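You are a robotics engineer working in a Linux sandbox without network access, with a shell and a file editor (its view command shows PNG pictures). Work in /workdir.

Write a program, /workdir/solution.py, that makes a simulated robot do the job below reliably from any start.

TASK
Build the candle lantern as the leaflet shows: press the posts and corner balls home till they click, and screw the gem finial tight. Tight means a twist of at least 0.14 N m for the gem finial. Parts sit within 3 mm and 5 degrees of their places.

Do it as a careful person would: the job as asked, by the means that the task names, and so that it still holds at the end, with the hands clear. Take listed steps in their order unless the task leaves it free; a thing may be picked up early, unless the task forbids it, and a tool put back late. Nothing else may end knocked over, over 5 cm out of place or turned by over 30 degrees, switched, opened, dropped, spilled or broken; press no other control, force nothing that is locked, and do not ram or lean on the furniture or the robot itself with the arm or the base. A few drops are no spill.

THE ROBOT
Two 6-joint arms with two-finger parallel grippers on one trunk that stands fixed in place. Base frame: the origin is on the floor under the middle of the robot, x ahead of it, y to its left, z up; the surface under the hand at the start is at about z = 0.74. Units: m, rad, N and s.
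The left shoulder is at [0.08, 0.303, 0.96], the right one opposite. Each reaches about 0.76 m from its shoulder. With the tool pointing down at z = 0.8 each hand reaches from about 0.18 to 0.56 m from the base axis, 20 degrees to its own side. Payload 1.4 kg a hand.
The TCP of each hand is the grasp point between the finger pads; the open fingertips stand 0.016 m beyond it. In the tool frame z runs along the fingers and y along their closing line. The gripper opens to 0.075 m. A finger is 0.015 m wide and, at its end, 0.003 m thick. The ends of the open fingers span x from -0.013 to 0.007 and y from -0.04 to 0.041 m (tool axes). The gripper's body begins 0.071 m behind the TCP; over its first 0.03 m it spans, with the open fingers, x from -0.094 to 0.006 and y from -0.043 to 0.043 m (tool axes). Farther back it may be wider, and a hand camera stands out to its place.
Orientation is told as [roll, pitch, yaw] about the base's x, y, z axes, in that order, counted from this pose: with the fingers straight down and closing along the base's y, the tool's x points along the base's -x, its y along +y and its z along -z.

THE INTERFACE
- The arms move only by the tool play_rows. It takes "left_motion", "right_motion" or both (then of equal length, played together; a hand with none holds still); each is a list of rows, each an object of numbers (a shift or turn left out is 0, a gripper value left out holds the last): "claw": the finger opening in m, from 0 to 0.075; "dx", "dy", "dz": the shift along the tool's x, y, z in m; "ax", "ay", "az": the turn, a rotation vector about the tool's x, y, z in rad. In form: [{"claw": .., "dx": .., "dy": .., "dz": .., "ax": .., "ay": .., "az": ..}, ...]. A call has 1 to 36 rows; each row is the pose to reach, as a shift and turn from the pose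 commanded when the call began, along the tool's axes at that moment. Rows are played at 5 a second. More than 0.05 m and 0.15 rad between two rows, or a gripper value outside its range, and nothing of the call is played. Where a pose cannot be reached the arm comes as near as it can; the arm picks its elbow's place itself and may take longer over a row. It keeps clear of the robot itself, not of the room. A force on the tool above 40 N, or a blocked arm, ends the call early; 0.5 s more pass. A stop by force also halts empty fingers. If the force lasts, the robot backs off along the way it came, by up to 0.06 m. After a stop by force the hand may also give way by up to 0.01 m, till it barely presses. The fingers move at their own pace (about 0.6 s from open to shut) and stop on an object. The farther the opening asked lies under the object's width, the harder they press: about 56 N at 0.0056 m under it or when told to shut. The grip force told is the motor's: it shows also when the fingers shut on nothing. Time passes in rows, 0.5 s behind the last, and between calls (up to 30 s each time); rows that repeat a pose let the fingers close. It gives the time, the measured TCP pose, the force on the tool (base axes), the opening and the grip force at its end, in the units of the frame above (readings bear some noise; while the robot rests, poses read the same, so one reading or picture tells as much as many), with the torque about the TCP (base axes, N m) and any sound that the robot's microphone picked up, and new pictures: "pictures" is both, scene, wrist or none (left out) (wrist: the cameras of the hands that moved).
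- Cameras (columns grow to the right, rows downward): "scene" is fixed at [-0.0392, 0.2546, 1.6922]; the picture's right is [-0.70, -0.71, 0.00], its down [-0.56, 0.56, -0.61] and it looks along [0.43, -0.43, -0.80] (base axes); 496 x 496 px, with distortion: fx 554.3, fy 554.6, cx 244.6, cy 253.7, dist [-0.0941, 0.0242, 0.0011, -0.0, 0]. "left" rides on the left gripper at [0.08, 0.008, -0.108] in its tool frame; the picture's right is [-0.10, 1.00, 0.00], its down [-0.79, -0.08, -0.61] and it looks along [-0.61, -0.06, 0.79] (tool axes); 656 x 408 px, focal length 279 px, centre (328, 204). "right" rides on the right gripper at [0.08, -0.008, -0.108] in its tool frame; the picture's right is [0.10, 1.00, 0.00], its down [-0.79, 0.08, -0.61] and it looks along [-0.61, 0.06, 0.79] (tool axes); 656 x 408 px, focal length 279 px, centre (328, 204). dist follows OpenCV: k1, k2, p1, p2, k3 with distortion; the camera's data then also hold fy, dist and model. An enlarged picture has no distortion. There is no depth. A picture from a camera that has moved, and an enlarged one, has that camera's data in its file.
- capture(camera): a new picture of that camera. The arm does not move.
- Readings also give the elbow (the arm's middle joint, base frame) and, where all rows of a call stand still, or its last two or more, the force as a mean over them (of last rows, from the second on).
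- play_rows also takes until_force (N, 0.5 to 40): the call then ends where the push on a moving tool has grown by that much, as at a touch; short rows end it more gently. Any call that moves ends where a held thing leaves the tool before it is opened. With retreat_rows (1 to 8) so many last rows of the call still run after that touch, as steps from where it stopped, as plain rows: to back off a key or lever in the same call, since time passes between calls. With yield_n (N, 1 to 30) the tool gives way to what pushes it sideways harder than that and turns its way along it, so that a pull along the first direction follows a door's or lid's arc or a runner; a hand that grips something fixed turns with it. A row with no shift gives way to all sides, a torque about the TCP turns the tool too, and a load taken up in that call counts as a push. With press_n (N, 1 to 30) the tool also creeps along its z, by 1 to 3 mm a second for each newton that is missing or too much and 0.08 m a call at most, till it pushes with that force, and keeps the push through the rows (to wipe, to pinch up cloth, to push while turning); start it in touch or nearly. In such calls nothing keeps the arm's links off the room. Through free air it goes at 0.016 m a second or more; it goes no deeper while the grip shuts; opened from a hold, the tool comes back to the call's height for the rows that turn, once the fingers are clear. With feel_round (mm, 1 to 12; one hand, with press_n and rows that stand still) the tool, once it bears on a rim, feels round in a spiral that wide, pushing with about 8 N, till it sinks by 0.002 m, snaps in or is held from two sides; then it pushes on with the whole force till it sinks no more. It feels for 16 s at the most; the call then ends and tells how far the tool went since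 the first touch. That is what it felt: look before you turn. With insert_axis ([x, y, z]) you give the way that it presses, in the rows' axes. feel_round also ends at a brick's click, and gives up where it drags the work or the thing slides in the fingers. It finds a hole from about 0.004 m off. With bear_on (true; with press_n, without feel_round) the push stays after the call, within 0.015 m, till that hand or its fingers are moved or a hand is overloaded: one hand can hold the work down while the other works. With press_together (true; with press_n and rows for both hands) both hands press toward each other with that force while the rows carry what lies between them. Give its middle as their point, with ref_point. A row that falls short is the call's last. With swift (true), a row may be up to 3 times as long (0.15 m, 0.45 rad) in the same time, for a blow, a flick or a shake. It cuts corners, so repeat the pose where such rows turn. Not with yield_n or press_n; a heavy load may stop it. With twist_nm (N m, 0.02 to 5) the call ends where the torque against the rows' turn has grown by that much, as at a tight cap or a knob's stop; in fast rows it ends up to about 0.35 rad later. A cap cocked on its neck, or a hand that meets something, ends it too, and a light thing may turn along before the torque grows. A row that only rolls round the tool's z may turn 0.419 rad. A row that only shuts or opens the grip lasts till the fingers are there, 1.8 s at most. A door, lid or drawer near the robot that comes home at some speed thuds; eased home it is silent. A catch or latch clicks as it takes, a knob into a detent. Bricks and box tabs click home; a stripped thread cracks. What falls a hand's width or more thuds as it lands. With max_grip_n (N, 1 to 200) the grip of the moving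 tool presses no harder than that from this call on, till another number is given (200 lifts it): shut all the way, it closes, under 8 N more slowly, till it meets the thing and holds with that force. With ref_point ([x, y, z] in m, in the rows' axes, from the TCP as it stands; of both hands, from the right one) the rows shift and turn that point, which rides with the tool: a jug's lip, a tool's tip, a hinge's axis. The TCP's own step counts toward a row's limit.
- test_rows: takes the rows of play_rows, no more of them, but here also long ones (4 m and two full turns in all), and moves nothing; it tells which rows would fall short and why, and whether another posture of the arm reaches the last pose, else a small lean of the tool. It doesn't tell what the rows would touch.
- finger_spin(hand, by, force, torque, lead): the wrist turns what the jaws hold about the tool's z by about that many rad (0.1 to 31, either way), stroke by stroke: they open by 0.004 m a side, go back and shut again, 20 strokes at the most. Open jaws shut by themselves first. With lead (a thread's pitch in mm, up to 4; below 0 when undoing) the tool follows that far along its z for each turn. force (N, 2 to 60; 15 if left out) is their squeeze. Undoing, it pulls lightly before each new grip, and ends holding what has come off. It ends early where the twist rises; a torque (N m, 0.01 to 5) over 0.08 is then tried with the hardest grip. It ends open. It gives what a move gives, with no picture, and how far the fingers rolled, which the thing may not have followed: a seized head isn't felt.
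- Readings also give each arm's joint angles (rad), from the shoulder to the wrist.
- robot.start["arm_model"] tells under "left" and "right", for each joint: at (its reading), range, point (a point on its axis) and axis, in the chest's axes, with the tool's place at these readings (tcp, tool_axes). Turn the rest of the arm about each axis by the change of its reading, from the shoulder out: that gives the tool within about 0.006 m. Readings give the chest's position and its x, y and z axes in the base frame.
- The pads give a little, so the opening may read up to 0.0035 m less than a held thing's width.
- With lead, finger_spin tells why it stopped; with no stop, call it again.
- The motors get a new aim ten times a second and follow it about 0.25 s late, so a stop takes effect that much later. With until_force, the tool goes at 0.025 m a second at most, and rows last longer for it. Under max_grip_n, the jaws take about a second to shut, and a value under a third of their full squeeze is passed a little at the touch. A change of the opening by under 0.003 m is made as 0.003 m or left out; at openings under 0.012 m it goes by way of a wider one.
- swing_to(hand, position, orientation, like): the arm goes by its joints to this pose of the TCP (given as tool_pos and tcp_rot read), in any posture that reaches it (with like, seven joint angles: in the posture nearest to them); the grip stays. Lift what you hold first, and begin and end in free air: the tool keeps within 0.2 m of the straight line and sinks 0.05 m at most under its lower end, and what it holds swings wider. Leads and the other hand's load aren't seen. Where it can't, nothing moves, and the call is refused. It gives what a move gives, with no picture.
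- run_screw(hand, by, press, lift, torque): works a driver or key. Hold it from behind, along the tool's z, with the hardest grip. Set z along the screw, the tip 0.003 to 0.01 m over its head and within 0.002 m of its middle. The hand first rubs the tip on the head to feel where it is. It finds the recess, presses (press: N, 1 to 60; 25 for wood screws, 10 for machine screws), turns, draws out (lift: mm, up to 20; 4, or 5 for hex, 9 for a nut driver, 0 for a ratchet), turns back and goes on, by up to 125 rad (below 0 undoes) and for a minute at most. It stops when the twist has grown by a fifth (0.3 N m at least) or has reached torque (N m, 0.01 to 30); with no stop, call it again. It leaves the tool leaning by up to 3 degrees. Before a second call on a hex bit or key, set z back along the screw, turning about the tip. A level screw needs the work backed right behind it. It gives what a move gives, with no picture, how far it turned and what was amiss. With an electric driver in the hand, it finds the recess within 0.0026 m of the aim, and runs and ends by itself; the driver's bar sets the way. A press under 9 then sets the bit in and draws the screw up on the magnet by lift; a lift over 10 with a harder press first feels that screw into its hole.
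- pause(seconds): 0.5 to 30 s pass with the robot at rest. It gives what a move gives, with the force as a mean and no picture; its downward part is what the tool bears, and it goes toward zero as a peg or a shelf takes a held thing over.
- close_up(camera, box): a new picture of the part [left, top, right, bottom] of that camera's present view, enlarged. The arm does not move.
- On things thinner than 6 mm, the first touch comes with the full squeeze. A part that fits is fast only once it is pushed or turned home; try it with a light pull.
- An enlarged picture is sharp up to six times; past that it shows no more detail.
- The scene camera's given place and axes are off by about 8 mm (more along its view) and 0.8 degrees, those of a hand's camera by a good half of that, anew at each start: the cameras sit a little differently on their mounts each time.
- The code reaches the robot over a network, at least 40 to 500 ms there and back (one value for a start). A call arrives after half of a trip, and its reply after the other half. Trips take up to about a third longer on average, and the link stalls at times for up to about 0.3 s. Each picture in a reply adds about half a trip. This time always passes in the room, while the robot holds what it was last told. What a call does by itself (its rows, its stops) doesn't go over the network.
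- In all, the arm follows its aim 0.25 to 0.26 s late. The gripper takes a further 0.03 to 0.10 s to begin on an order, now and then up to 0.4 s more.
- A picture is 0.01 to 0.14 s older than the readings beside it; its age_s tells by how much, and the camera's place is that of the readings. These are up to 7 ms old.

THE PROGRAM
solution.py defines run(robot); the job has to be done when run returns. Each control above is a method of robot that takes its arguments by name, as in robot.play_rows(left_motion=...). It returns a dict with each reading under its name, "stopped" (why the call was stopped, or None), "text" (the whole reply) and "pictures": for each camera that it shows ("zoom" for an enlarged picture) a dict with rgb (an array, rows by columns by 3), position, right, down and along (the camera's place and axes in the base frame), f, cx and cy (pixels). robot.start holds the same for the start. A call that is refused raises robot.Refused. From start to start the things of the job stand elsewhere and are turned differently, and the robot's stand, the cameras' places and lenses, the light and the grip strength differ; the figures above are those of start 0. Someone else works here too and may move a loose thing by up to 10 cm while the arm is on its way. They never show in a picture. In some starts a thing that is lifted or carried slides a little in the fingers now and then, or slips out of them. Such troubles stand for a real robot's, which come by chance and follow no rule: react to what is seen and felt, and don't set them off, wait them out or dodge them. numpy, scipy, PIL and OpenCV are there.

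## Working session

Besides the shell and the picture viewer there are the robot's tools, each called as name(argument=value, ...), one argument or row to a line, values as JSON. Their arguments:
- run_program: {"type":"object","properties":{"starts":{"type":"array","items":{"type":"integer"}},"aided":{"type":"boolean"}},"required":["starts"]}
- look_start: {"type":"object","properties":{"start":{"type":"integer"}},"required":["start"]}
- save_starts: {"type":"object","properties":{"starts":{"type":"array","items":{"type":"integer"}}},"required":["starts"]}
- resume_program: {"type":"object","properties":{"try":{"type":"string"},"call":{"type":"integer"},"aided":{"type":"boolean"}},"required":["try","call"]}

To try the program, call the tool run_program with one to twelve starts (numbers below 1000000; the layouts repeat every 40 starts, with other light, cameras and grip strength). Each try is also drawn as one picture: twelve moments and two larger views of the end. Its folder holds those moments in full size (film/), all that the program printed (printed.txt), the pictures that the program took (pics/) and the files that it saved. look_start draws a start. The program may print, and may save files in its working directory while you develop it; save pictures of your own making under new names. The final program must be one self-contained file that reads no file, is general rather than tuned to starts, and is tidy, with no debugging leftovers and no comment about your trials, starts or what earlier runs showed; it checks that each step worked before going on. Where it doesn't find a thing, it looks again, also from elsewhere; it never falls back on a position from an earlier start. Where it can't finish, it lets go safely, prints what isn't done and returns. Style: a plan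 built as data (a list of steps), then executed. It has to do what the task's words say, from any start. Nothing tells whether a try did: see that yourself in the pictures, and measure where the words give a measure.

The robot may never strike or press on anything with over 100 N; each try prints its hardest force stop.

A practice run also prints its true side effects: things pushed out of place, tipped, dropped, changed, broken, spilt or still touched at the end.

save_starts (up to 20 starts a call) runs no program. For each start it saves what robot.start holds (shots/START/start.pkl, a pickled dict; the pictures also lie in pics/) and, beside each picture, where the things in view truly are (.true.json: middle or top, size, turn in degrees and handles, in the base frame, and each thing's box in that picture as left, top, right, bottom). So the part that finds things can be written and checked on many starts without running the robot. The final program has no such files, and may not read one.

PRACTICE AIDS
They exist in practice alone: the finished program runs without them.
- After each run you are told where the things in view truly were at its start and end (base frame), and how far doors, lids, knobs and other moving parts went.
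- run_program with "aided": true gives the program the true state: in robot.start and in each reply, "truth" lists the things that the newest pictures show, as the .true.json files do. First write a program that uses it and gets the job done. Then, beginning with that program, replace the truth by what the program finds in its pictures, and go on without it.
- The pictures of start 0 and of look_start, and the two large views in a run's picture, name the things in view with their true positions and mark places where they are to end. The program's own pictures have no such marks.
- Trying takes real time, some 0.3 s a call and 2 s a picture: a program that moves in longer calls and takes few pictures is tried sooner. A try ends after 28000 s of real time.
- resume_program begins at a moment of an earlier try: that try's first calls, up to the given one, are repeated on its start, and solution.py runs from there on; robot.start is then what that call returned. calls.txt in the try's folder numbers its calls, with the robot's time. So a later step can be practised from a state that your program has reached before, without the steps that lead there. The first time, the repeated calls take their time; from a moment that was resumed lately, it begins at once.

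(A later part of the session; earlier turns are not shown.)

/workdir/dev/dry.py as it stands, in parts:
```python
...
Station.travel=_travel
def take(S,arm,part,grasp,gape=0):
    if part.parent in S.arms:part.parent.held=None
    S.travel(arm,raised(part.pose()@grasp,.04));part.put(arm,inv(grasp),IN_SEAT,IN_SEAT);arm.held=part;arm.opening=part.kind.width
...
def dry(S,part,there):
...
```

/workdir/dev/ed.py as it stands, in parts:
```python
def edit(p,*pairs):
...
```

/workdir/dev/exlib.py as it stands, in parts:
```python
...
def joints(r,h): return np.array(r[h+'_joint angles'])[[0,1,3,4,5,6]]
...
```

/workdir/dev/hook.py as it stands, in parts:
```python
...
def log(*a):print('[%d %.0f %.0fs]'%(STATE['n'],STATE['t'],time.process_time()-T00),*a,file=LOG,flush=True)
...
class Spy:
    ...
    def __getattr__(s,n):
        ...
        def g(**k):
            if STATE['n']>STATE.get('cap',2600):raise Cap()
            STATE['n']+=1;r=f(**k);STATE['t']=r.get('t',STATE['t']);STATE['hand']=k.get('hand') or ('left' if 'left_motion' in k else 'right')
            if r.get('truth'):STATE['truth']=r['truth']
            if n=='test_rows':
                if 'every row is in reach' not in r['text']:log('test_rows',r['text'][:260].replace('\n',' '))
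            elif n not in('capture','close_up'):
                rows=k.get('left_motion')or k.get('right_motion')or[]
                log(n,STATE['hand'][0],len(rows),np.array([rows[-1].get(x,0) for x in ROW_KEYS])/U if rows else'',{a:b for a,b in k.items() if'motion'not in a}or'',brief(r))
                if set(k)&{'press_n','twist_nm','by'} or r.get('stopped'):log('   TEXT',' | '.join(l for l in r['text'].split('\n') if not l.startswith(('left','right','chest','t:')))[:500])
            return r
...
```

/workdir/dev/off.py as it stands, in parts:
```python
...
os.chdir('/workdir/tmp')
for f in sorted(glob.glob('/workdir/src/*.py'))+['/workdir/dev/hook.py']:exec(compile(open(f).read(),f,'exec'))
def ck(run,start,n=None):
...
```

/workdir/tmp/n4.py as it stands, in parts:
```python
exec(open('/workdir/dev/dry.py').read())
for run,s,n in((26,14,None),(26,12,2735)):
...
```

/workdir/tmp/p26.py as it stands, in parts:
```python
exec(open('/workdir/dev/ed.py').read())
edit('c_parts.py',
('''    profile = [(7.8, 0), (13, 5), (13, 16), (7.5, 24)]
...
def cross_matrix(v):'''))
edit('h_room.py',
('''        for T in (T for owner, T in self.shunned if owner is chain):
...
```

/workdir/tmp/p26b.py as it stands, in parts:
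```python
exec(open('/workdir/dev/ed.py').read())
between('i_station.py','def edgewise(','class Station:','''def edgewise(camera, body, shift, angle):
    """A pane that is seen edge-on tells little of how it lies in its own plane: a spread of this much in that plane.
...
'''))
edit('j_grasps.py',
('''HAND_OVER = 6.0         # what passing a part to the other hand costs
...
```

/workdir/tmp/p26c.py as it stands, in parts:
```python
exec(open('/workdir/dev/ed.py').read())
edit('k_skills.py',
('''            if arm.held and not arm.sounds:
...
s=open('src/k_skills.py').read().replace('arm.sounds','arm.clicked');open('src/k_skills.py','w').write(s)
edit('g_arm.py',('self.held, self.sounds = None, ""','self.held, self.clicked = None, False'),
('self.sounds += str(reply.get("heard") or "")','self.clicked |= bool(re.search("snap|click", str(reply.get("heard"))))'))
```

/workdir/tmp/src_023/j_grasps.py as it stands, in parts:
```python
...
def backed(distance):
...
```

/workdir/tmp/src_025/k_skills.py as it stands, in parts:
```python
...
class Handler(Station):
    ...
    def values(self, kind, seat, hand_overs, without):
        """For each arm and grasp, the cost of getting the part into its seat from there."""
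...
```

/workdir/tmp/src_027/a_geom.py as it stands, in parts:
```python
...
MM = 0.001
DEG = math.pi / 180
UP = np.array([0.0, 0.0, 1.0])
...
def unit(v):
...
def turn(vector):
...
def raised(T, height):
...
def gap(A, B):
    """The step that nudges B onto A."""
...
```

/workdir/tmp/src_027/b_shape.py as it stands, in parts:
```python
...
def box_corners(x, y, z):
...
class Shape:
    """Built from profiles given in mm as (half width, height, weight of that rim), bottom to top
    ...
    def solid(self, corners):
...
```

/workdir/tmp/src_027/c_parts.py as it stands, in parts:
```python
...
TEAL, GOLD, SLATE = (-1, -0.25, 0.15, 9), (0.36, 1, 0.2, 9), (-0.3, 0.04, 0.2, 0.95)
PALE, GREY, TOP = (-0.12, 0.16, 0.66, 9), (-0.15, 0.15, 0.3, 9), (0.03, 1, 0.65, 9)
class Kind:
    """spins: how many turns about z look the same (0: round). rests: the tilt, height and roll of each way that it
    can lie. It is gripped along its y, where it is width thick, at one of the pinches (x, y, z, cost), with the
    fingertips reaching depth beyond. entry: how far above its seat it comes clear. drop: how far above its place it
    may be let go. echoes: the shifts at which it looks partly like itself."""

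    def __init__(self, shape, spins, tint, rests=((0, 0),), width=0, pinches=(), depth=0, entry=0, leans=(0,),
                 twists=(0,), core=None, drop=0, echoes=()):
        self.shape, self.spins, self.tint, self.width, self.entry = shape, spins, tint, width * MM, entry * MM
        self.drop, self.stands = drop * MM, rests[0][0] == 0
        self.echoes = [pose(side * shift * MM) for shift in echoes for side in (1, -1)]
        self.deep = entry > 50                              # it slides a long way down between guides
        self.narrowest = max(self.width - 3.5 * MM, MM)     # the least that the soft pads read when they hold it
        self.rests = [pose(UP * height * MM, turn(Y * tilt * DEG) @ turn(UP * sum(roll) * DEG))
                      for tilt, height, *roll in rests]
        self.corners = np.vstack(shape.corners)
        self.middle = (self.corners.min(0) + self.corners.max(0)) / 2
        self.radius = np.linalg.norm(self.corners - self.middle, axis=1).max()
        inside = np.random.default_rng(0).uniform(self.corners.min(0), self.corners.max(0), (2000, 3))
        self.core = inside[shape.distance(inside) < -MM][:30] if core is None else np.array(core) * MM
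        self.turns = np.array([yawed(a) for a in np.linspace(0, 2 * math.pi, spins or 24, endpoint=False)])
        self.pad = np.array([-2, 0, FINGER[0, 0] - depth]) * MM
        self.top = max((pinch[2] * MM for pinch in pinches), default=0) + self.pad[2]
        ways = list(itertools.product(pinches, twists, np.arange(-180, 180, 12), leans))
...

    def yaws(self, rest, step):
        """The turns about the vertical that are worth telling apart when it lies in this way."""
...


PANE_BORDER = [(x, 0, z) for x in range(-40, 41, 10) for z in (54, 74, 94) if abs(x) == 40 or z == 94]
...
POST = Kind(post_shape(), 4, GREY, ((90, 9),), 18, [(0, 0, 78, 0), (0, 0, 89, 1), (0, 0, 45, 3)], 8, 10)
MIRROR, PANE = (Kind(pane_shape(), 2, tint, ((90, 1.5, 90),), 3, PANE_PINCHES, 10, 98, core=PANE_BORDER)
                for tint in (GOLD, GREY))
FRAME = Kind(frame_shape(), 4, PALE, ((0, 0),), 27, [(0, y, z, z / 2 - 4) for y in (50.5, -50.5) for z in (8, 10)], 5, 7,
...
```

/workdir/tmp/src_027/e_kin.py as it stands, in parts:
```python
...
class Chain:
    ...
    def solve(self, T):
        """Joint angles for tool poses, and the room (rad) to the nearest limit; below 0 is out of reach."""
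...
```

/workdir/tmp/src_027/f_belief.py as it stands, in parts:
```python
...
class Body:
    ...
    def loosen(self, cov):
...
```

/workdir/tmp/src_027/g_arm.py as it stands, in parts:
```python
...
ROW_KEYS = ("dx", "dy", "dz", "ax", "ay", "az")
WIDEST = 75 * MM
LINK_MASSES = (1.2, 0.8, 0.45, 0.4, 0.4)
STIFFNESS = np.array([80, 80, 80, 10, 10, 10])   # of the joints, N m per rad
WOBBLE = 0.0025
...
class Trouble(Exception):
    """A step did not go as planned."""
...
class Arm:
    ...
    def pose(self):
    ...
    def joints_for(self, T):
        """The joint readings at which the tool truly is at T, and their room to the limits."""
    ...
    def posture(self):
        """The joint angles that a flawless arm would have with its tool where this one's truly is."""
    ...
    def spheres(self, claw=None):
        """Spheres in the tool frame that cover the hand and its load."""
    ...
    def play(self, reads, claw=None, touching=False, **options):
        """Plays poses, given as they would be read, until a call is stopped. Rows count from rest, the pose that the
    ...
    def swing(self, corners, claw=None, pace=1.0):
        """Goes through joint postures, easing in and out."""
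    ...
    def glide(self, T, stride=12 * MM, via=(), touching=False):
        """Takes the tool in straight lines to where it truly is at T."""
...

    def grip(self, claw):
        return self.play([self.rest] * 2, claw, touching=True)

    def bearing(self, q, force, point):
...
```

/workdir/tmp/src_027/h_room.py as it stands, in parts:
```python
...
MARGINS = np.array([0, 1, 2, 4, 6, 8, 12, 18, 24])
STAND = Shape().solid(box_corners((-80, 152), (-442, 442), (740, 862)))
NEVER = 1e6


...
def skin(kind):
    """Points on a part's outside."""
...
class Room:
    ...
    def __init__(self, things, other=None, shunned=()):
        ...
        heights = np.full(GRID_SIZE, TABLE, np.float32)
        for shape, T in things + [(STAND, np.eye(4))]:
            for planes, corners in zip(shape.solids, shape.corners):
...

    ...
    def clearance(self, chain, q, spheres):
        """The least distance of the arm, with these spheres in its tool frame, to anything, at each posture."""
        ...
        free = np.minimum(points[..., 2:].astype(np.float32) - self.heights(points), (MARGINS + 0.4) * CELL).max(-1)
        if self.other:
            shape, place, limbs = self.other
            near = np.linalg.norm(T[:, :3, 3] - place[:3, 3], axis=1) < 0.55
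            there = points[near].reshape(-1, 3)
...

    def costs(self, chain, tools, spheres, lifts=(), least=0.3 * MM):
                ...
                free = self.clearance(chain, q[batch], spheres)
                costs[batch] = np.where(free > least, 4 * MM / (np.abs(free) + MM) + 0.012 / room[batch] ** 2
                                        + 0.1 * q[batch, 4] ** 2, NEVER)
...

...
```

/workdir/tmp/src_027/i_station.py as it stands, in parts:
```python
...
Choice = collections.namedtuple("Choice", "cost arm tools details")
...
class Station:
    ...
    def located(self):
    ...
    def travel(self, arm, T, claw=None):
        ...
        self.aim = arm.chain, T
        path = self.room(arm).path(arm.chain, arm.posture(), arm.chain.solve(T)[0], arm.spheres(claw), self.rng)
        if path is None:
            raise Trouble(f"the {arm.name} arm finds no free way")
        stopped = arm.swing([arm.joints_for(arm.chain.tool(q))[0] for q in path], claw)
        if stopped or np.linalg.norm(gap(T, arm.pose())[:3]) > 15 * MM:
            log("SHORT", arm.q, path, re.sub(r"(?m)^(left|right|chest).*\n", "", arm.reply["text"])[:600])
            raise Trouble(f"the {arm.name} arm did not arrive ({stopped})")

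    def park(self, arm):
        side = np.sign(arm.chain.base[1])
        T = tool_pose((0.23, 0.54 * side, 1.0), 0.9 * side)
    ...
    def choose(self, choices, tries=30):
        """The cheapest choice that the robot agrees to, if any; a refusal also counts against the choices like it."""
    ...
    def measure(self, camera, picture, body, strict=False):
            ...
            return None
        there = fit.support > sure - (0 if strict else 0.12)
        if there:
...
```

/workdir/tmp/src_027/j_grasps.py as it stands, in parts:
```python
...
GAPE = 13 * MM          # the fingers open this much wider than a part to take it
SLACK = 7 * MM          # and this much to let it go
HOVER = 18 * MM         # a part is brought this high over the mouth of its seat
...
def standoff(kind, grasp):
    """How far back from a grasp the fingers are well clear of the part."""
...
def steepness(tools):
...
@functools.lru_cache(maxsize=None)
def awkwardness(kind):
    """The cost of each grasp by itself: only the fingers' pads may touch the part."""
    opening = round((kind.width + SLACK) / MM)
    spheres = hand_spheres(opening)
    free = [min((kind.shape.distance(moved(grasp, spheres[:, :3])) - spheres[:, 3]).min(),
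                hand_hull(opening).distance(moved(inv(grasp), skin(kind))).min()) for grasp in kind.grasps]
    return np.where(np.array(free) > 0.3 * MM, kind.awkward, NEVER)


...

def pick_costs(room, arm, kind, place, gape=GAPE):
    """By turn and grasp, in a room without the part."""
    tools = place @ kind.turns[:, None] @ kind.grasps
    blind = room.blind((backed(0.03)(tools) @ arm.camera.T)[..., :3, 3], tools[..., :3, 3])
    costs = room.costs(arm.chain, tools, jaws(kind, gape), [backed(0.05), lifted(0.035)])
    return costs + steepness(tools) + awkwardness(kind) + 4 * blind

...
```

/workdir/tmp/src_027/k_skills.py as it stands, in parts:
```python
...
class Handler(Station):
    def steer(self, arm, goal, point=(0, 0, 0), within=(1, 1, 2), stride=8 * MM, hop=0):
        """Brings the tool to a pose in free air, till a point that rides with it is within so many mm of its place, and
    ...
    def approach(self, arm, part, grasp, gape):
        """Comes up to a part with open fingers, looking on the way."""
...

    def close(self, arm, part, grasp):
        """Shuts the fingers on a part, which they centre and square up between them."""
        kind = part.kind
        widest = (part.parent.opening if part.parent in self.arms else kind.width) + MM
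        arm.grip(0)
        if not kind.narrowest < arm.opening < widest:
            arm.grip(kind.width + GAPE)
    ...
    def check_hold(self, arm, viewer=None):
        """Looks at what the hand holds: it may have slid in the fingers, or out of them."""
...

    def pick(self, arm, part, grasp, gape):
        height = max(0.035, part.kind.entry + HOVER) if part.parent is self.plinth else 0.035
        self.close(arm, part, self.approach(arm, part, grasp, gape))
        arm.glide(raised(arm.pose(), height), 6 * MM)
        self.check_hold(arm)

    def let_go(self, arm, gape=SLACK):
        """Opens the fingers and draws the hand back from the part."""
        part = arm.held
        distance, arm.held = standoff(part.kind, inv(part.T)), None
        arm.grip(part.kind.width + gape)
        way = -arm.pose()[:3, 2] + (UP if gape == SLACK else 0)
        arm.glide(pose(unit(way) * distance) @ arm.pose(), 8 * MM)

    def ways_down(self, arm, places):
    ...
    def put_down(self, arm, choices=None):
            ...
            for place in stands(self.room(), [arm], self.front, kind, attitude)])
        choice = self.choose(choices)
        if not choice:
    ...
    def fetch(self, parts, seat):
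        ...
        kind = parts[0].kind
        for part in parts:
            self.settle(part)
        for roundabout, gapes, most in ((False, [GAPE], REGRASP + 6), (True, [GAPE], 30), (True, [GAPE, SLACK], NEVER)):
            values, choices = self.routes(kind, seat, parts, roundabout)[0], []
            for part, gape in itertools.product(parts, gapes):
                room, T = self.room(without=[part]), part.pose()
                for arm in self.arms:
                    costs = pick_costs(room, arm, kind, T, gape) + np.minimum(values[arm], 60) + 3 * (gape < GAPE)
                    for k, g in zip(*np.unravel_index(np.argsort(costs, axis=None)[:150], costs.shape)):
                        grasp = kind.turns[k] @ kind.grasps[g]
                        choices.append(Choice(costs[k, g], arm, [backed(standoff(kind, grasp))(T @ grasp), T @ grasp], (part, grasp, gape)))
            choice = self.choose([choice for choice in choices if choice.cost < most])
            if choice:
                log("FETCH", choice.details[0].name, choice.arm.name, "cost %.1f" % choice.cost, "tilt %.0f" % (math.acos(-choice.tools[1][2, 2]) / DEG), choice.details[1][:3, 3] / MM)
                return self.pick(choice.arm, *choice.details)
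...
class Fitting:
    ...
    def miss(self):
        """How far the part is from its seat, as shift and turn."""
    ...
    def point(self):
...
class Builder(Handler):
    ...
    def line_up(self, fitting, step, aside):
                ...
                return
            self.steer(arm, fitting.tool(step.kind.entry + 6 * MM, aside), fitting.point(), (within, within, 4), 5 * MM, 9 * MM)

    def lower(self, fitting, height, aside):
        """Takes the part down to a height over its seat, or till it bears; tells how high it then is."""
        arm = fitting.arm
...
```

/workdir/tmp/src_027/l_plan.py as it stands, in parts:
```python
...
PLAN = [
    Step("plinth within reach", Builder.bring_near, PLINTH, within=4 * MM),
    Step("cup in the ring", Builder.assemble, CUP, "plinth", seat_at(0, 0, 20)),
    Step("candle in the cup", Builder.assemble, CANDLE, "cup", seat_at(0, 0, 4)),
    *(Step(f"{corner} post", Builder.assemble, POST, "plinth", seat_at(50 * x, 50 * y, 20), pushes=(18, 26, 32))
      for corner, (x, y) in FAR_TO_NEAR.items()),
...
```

```bash
cd /workdir
python - <<'E'
exec(open('/workdir/dev/ed.py').read())
edit('h_room.py',
('STAND = Shape().solid(box_corners((-80, 152), (-442, 442), (740, 862)))\n',
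 'STAND = Shape().solid(box_corners((-80, 152), (-442, 442), (740, 862)))\nSTAND_AND_MARGIN = Shape().solid(box_corners((-90, 163), (-453, 453), (740, 875)))\n'),
('things + [(STAND, np.eye(4))]','things + [(STAND_AND_MARGIN, np.eye(4))]'),
('''        if self.other:
            shape, place, limbs = self.other
''','''        bulky, upper = np.flatnonzero(spheres[:, 3]), unit(joints[:, 2:3] - joints[:, 1:2])
        out = points[:, bulky] - joints[:, 1:2]
        aside = out - upper * np.clip((out * upper).sum(-1, keepdims=True), 0, chain.upper)
        own = np.minimum(np.linalg.norm(aside, axis=-1) - 42 * MM, np.linalg.norm(points[:, bulky] - chain.base, axis=-1) - 60 * MM)
        free[:, bulky] = np.minimum(free[:, bulky], own)
        if self.other:
            shape, place, limbs = self.other
'''),
('0.012 / room[batch] ** 2','0.02 / room[batch] ** 2'))
edit('g_arm.py',
('''    def grip(self, claw):
        return self.play([self.rest] * 2, claw, touching=True)
''','''    def grip(self, claw, force=FULL_GRIP):
        return self.play([self.rest] * 2, claw, touching=True, max_grip_n=force)
'''),
('WIDEST = 75 * MM\n','WIDEST = 75 * MM\nLIGHT_GRIP, FULL_GRIP = 10, 200\n'))
edit('i_station.py',
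('        there = fit.support > sure - (0 if strict else 0.12)','        there = bool(fit.support > sure - (0 if strict else 0.12))'),
('''        path = self.room(arm).path(arm.chain, arm.posture(), arm.chain.solve(T)[0], arm.spheres(claw), self.rng)
        if path is None:
            raise Trouble(f"the {arm.name} arm finds no free way")
        stopped = arm.swing([arm.joints_for(arm.chain.tool(q))[0] for q in path], claw)
''','''        room = self.room(arm)
        early = claw if room.clearance(arm.chain, arm.posture()[None], arm.spheres(claw))[0] > 0 else None
        path = room.path(arm.chain, arm.posture(), arm.chain.solve(T)[0], arm.spheres(early), self.rng)
        if path is None:
            raise Trouble(f"the {arm.name} arm finds no free way")
        stopped = arm.swing([arm.joints_for(arm.chain.tool(q))[0] for q in path], early)
'''),
('''            log("SHORT", arm.q, path, re.sub(r"(?m)^(left|right|chest).*\\n", "", arm.reply["text"])[:600])
            raise Trouble(f"the {arm.name} arm did not arrive ({stopped})")
''','''            raise Trouble(f"the {arm.name} arm did not arrive ({stopped})")
        if claw != early:
            arm.grip(claw)
'''))
edit('c_parts.py',
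('''    may be let go. echoes: the shifts at which it looks partly like itself."""''',
 '''    may be let go. echoes: the shifts at which it looks partly like itself. slants: how far the fingers may be askew
    to its faces when they take it."""'''),
('drop=0, echoes=()):','drop=0, echoes=(), slants=(0,)):'),
('        self.drop, self.stands = drop * MM, rests[0][0] == 0\n','        self.drop, self.stands, self.slants = drop * MM, rests[0][0] == 0, slants\n'),
('''    def yaws(self, rest, step):''','''    def slanted(self, grasps, slant):
        return grasps @ pose(self.pad, turn(X * slant * DEG)) @ pose(-self.pad)

    def yaws(self, rest, step):'''),
('''PANE_PINCHES, 10, 98, core=PANE_BORDER)
                for tint in (GOLD, GREY))''','''PANE_PINCHES, 10, 98, core=PANE_BORDER,
                     slants=range(-20, 21, 5)) for tint in (GOLD, GREY))'''))
edit('j_grasps.py',
('''def awkwardness(kind):
    """The cost of each grasp by itself: only the fingers' pads may touch the part."""
    opening = round((kind.width + SLACK) / MM)
''','''def awkwardness(kind, slant=0):
    """The cost of each grasp by itself: only the fingers' pads may touch the part."""
    opening = round((kind.width + SLACK) / MM) + 3 * bool(slant)
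'''),
('''skin(kind))).min()) for grasp in kind.grasps]
    return np.where(np.array(free) > 0.3 * MM, kind.awkward, NEVER)''','''skin(kind))).min())
            for grasp in kind.slanted(kind.grasps, slant)]
    return np.where(np.array(free) > 0.3 * MM, kind.awkward + bool(slant) + (slant / 8) ** 2, NEVER)'''),
('''def pick_costs(room, arm, kind, place, gape=GAPE):''','''def pick_costs(room, arm, kind, place, gape=GAPE, slant=0):'''),
('''    tools = place @ kind.turns[:, None] @ kind.grasps
    blind''','''    tools = place @ kind.turns[:, None] @ kind.slanted(kind.grasps, slant)
    blind'''),
('steepness(tools) + awkwardness(kind) + 4 * blind','steepness(tools) + awkwardness(kind, slant) + 4 * blind'))
edit('k_skills.py',
('''    def close(self, arm, part, grasp):
        """Shuts the fingers on a part, which they centre and square up between them."""
        kind = part.kind
        widest = (part.parent.opening if part.parent in self.arms else kind.width) + MM
        arm.grip(0)
''','''    def close(self, arm, part, grasp, askew=False):
        """Shuts the fingers on a part, which they centre and square up between them; lightly, if they come askew."""
        kind = part.kind
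        widest = (part.parent.opening if part.parent in self.arms else kind.width) + (10 if askew else 1) * MM
        arm.grip(0, LIGHT_GRIP if askew else FULL_GRIP)
'''),
('''    def pick(self, arm, part, grasp, gape):
        height = max(0.035, part.kind.entry + HOVER) if part.parent is self.plinth else 0.035
        self.close(arm, part, self.approach(arm, part, grasp, gape))
        arm.glide(raised(arm.pose(), height), 6 * MM)
        self.check_hold(arm)
''','''    def pick(self, arm, part, grasp, gape, slant):
        """A part that is taken askew swings into line with the fingers as it comes free."""
        kind = part.kind
        height = max(0.035, kind.entry + HOVER) if part.parent is self.plinth else 0.035
        grasp = kind.slanted(self.approach(arm, part, kind.slanted(grasp, slant), gape), -slant)
        self.close(arm, part, grasp, bool(slant))
        arm.glide(raised(arm.pose(), height), 6 * MM)
        if slant:
            arm.grip(None)
            part.loosen(part.play)
        self.check_hold(arm)
'''),
('''        way = -arm.pose()[:3, 2] + (UP if gape == SLACK else 0)
        arm.glide(pose(unit(way) * distance) @ arm.pose(), 8 * MM)
''','''        start = arm.pose()
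        for way in (UP - start[:3, 2], UP, -start[:3, 2]):
            arm.glide(pose(unit(way) * distance) @ start, 8 * MM)
            if np.linalg.norm(gap(arm.pose(), start)[:3]) > 0.7 * distance:
                break
'''),
('''    def let_go(self, arm, gape=SLACK):
        """Opens the fingers and draws the hand back from the part."""''','''    def let_go(self, arm):
        """Opens the fingers and draws the hand back from the part, in a way that the arm can go."""'''),
('        arm.grip(part.kind.width + gape)\n','        arm.grip(part.kind.width + SLACK)\n'),
('''            for part, gape in itertools.product(parts, gapes):
                room, T = self.room(without=[part]), part.pose()
                for arm in self.arms:
                    costs = pick_costs(room, arm, kind, T, gape) + np.minimum(values[arm], 60) + 3 * (gape < GAPE)
                    for k, g in zip(*np.unravel_index(np.argsort(costs, axis=None)[:150], costs.shape)):
                        grasp = kind.turns[k] @ kind.grasps[g]
                        choices.append(Choice(costs[k, g], arm, [backed(standoff(kind, grasp))(T @ grasp), T @ grasp], (part, grasp, gape)))
''','''            for part in parts:
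                room, T = self.room(without=[part]), part.pose()
                for arm, gape, slant in itertools.product(self.arms, gapes, kind.slants):
                    costs = pick_costs(room, arm, kind, T, gape, slant) + np.minimum(values[arm], 60) + 3 * (gape < GAPE)
                    for k, g in zip(*np.unravel_index(np.argsort(costs, axis=None)[:min(150, (costs < most).sum())], costs.shape)):
                        grasp = kind.turns[k] @ kind.grasps[g]
                        tool = T @ kind.slanted(grasp, slant)
                        choices.append(Choice(costs[k, g], arm, [backed(standoff(kind, grasp))(tool), tool], (part, grasp, gape, slant)))
'''),
('self.choose([choice for choice in choices if choice.cost < most])','self.choose(choices)'),
('choice.details[1][:3, 3] / MM)','choice.details[1][:3, 3] / MM, "slant", choice.details[3])'),
('''            self.steer(arm, fitting.tool(step.kind.entry + 6 * MM, aside), fitting.point(), (within, within, 4), 5 * MM, 9 * MM)
''','''            self.steer(arm, fitting.tool(step.kind.entry + 6 * MM, aside), fitting.point(), (within, within, 4), 5 * MM, 9 * MM)
        if np.linalg.norm(fitting.miss()[3:]) > 3 * DEG or np.linalg.norm(fitting.miss()[:2] - aside) > 3 * step.within:
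            raise Trouble(f"the arm does not bring the {fitting.part.name} into line with its seat")
'''))
s=open('/workdir/dev/hook.py').read()
s=s.replace("if 'motion'not in a}","if'motion'not in a}").replace("{a:b for a,b in k.items() if'motion'not in a}","{a:b for a,b in k.items() if'motion'not in a and b!=200}")
open('/workdir/dev/hook.py','w').write(s)
s=open('/workdir/dev/dry.py').read()
s=s.replace('def take(S,arm,part,grasp,gape=0):','def take(S,arm,part,grasp,gape=0,slant=0):')
open('/workdir/dev/dry.py','w').write(s)
E
grep -n "let_go(" src/*.py; grep -n "ex=" dev/hook.py
cat > tmp/g5.py <<'E'
exec(open('/workdir/dev/dry.py').read())
for run,st,k in((27,14,10),(27,8,10),(27,13,10),(27,12,6),(26,12,10)):
    fs=sorted(glob.glob('/workdir/runs/%03d_start%d/ck*.pkl'%(run,st)));S=ck(run,st,int(fs[min(k,len(fs)-1)][-8:-4]))
    step=PLAN[S.done];loose=[b for b in S.located() if b.kind is step.kind and b not in S.seated.values()];print(st,step.name,[(b.name,b.pose()[:3,3]) for b in loose])
    dry(S,loose[0],S.plinth.pose()@step.seat)
E
python tmp/g5.py
```

```text
src/k_skills.py:89:    def let_go(self, arm):
src/k_skills.py:124:        self.let_go(arm)
src/k_skills.py:367:        self.let_go(arm)
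12:    ex={k:v for k,v in r.items() if not k.startswith(('left','right','chest')) and k not in('text','t','pictures','truth') and v}
14 front lattice pane [('pane 3', array([0.58, 0.43, 0.75]))]
     FETCH pane 3 left cost 4.2 tilt 15 [-17.2    0.    81.45] slant 10
     PLACE left 0.7 0.6s
8 front lattice pane [('pane 3', array([0.59, 0.33, 0.75]))]
     FETCH pane 3 left cost 4.0 tilt 16 [-17.2    0.    81.45] slant 10
     PLACE left 0.5 0.3s
13 front lattice pane [('pane 3', array([0.59, 0.17, 0.75]))]
     FETCH pane 3 left cost 5.1 tilt 36 [-8.86  0.   79.68] slant -5
     PLACE left 1.6 0.4s
12 near right post [('post 4', array([ 0.59, -0.01,  0.76]))]
     FETCH post 4 right cost 6.4 tilt 48 [-7.28  0.   81.87] slant 0
     PLACE right 4.3 0.4s
12 front lattice pane [('pane 3', array([0.6 , 0.11, 0.75]))]
     FETCH pane 3 left cost 12.8 tilt 60 [-19.8    0.    87.27] slant -5
     PLACE left 5.8 2.7s
```

```bash
cd /workdir && cat dev/build.sh && cat dev/m2.py && dev/build.sh m2 && wc -l src/*.py solution.py
```

```text
#!/bin/bash
# build.sh [dev-main]: solution.py from the modules (+ hook and a dev main)
cd /workdir
if [ -n "$1" ]; then cat src/*.py dev/hook.py dev/$1.py > solution.py; else cat src/*.py > solution.py; fi
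python -c "import solution" && wc -l solution.py; rm -rf __pycache__
RESUME=None;UPTO=99
def FIX(S):pass
def run(robot):
    spy=Spy(robot);S=None;troubles=[]
    global log
    log0=log
    def log(*a):
        log0(*a)
        if a[0]=='TROUBLE':troubles.append('%d %s'%(STATE['n'],str(a[3])[:48].replace('the ','')))
    try:
        if RESUME:
            S=restore(spy,RESUME if isinstance(RESUME,str) else RESUME(robot));FIX(S)
        else:
            S=Builder(spy);S.done=0
        STATE['S']=S
        while S.done<min(UPTO,len(PLAN)):
            step=PLAN[S.done];checkpoint(S,step.name)
            carry_out(S,step);S.done+=1
        checkpoint(S,'end')
    except Trouble as e:print('STOP',step.name,e)
    except Cap:print('CAP',step.name)
    except Exception:log(traceback.format_exc());print(traceback.format_exc()[-500:])
    STATE['cap']=STATE['n']+200
    try:report(S);withdraw(S)
    except (Exception,Cap):log(traceback.format_exc());print(traceback.format_exc()[-300:])
    print('calls',STATE['n'],'done',S.done,'; '.join(troubles)[:400])
2518 solution.py
   117 src/a_geom.py
   138 src/b_shape.py
   194 src/c_parts.py
   319 src/d_vision.py
    80 src/e_kin.py
   106 src/f_belief.py
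   221 src/g_arm.py
   151 src/h_room.py
   329 src/i_station.py
   169 src/j_grasps.py
   518 src/k_skills.py
    75 src/l_plan.py
  2518 solution.py
  4935 total
```

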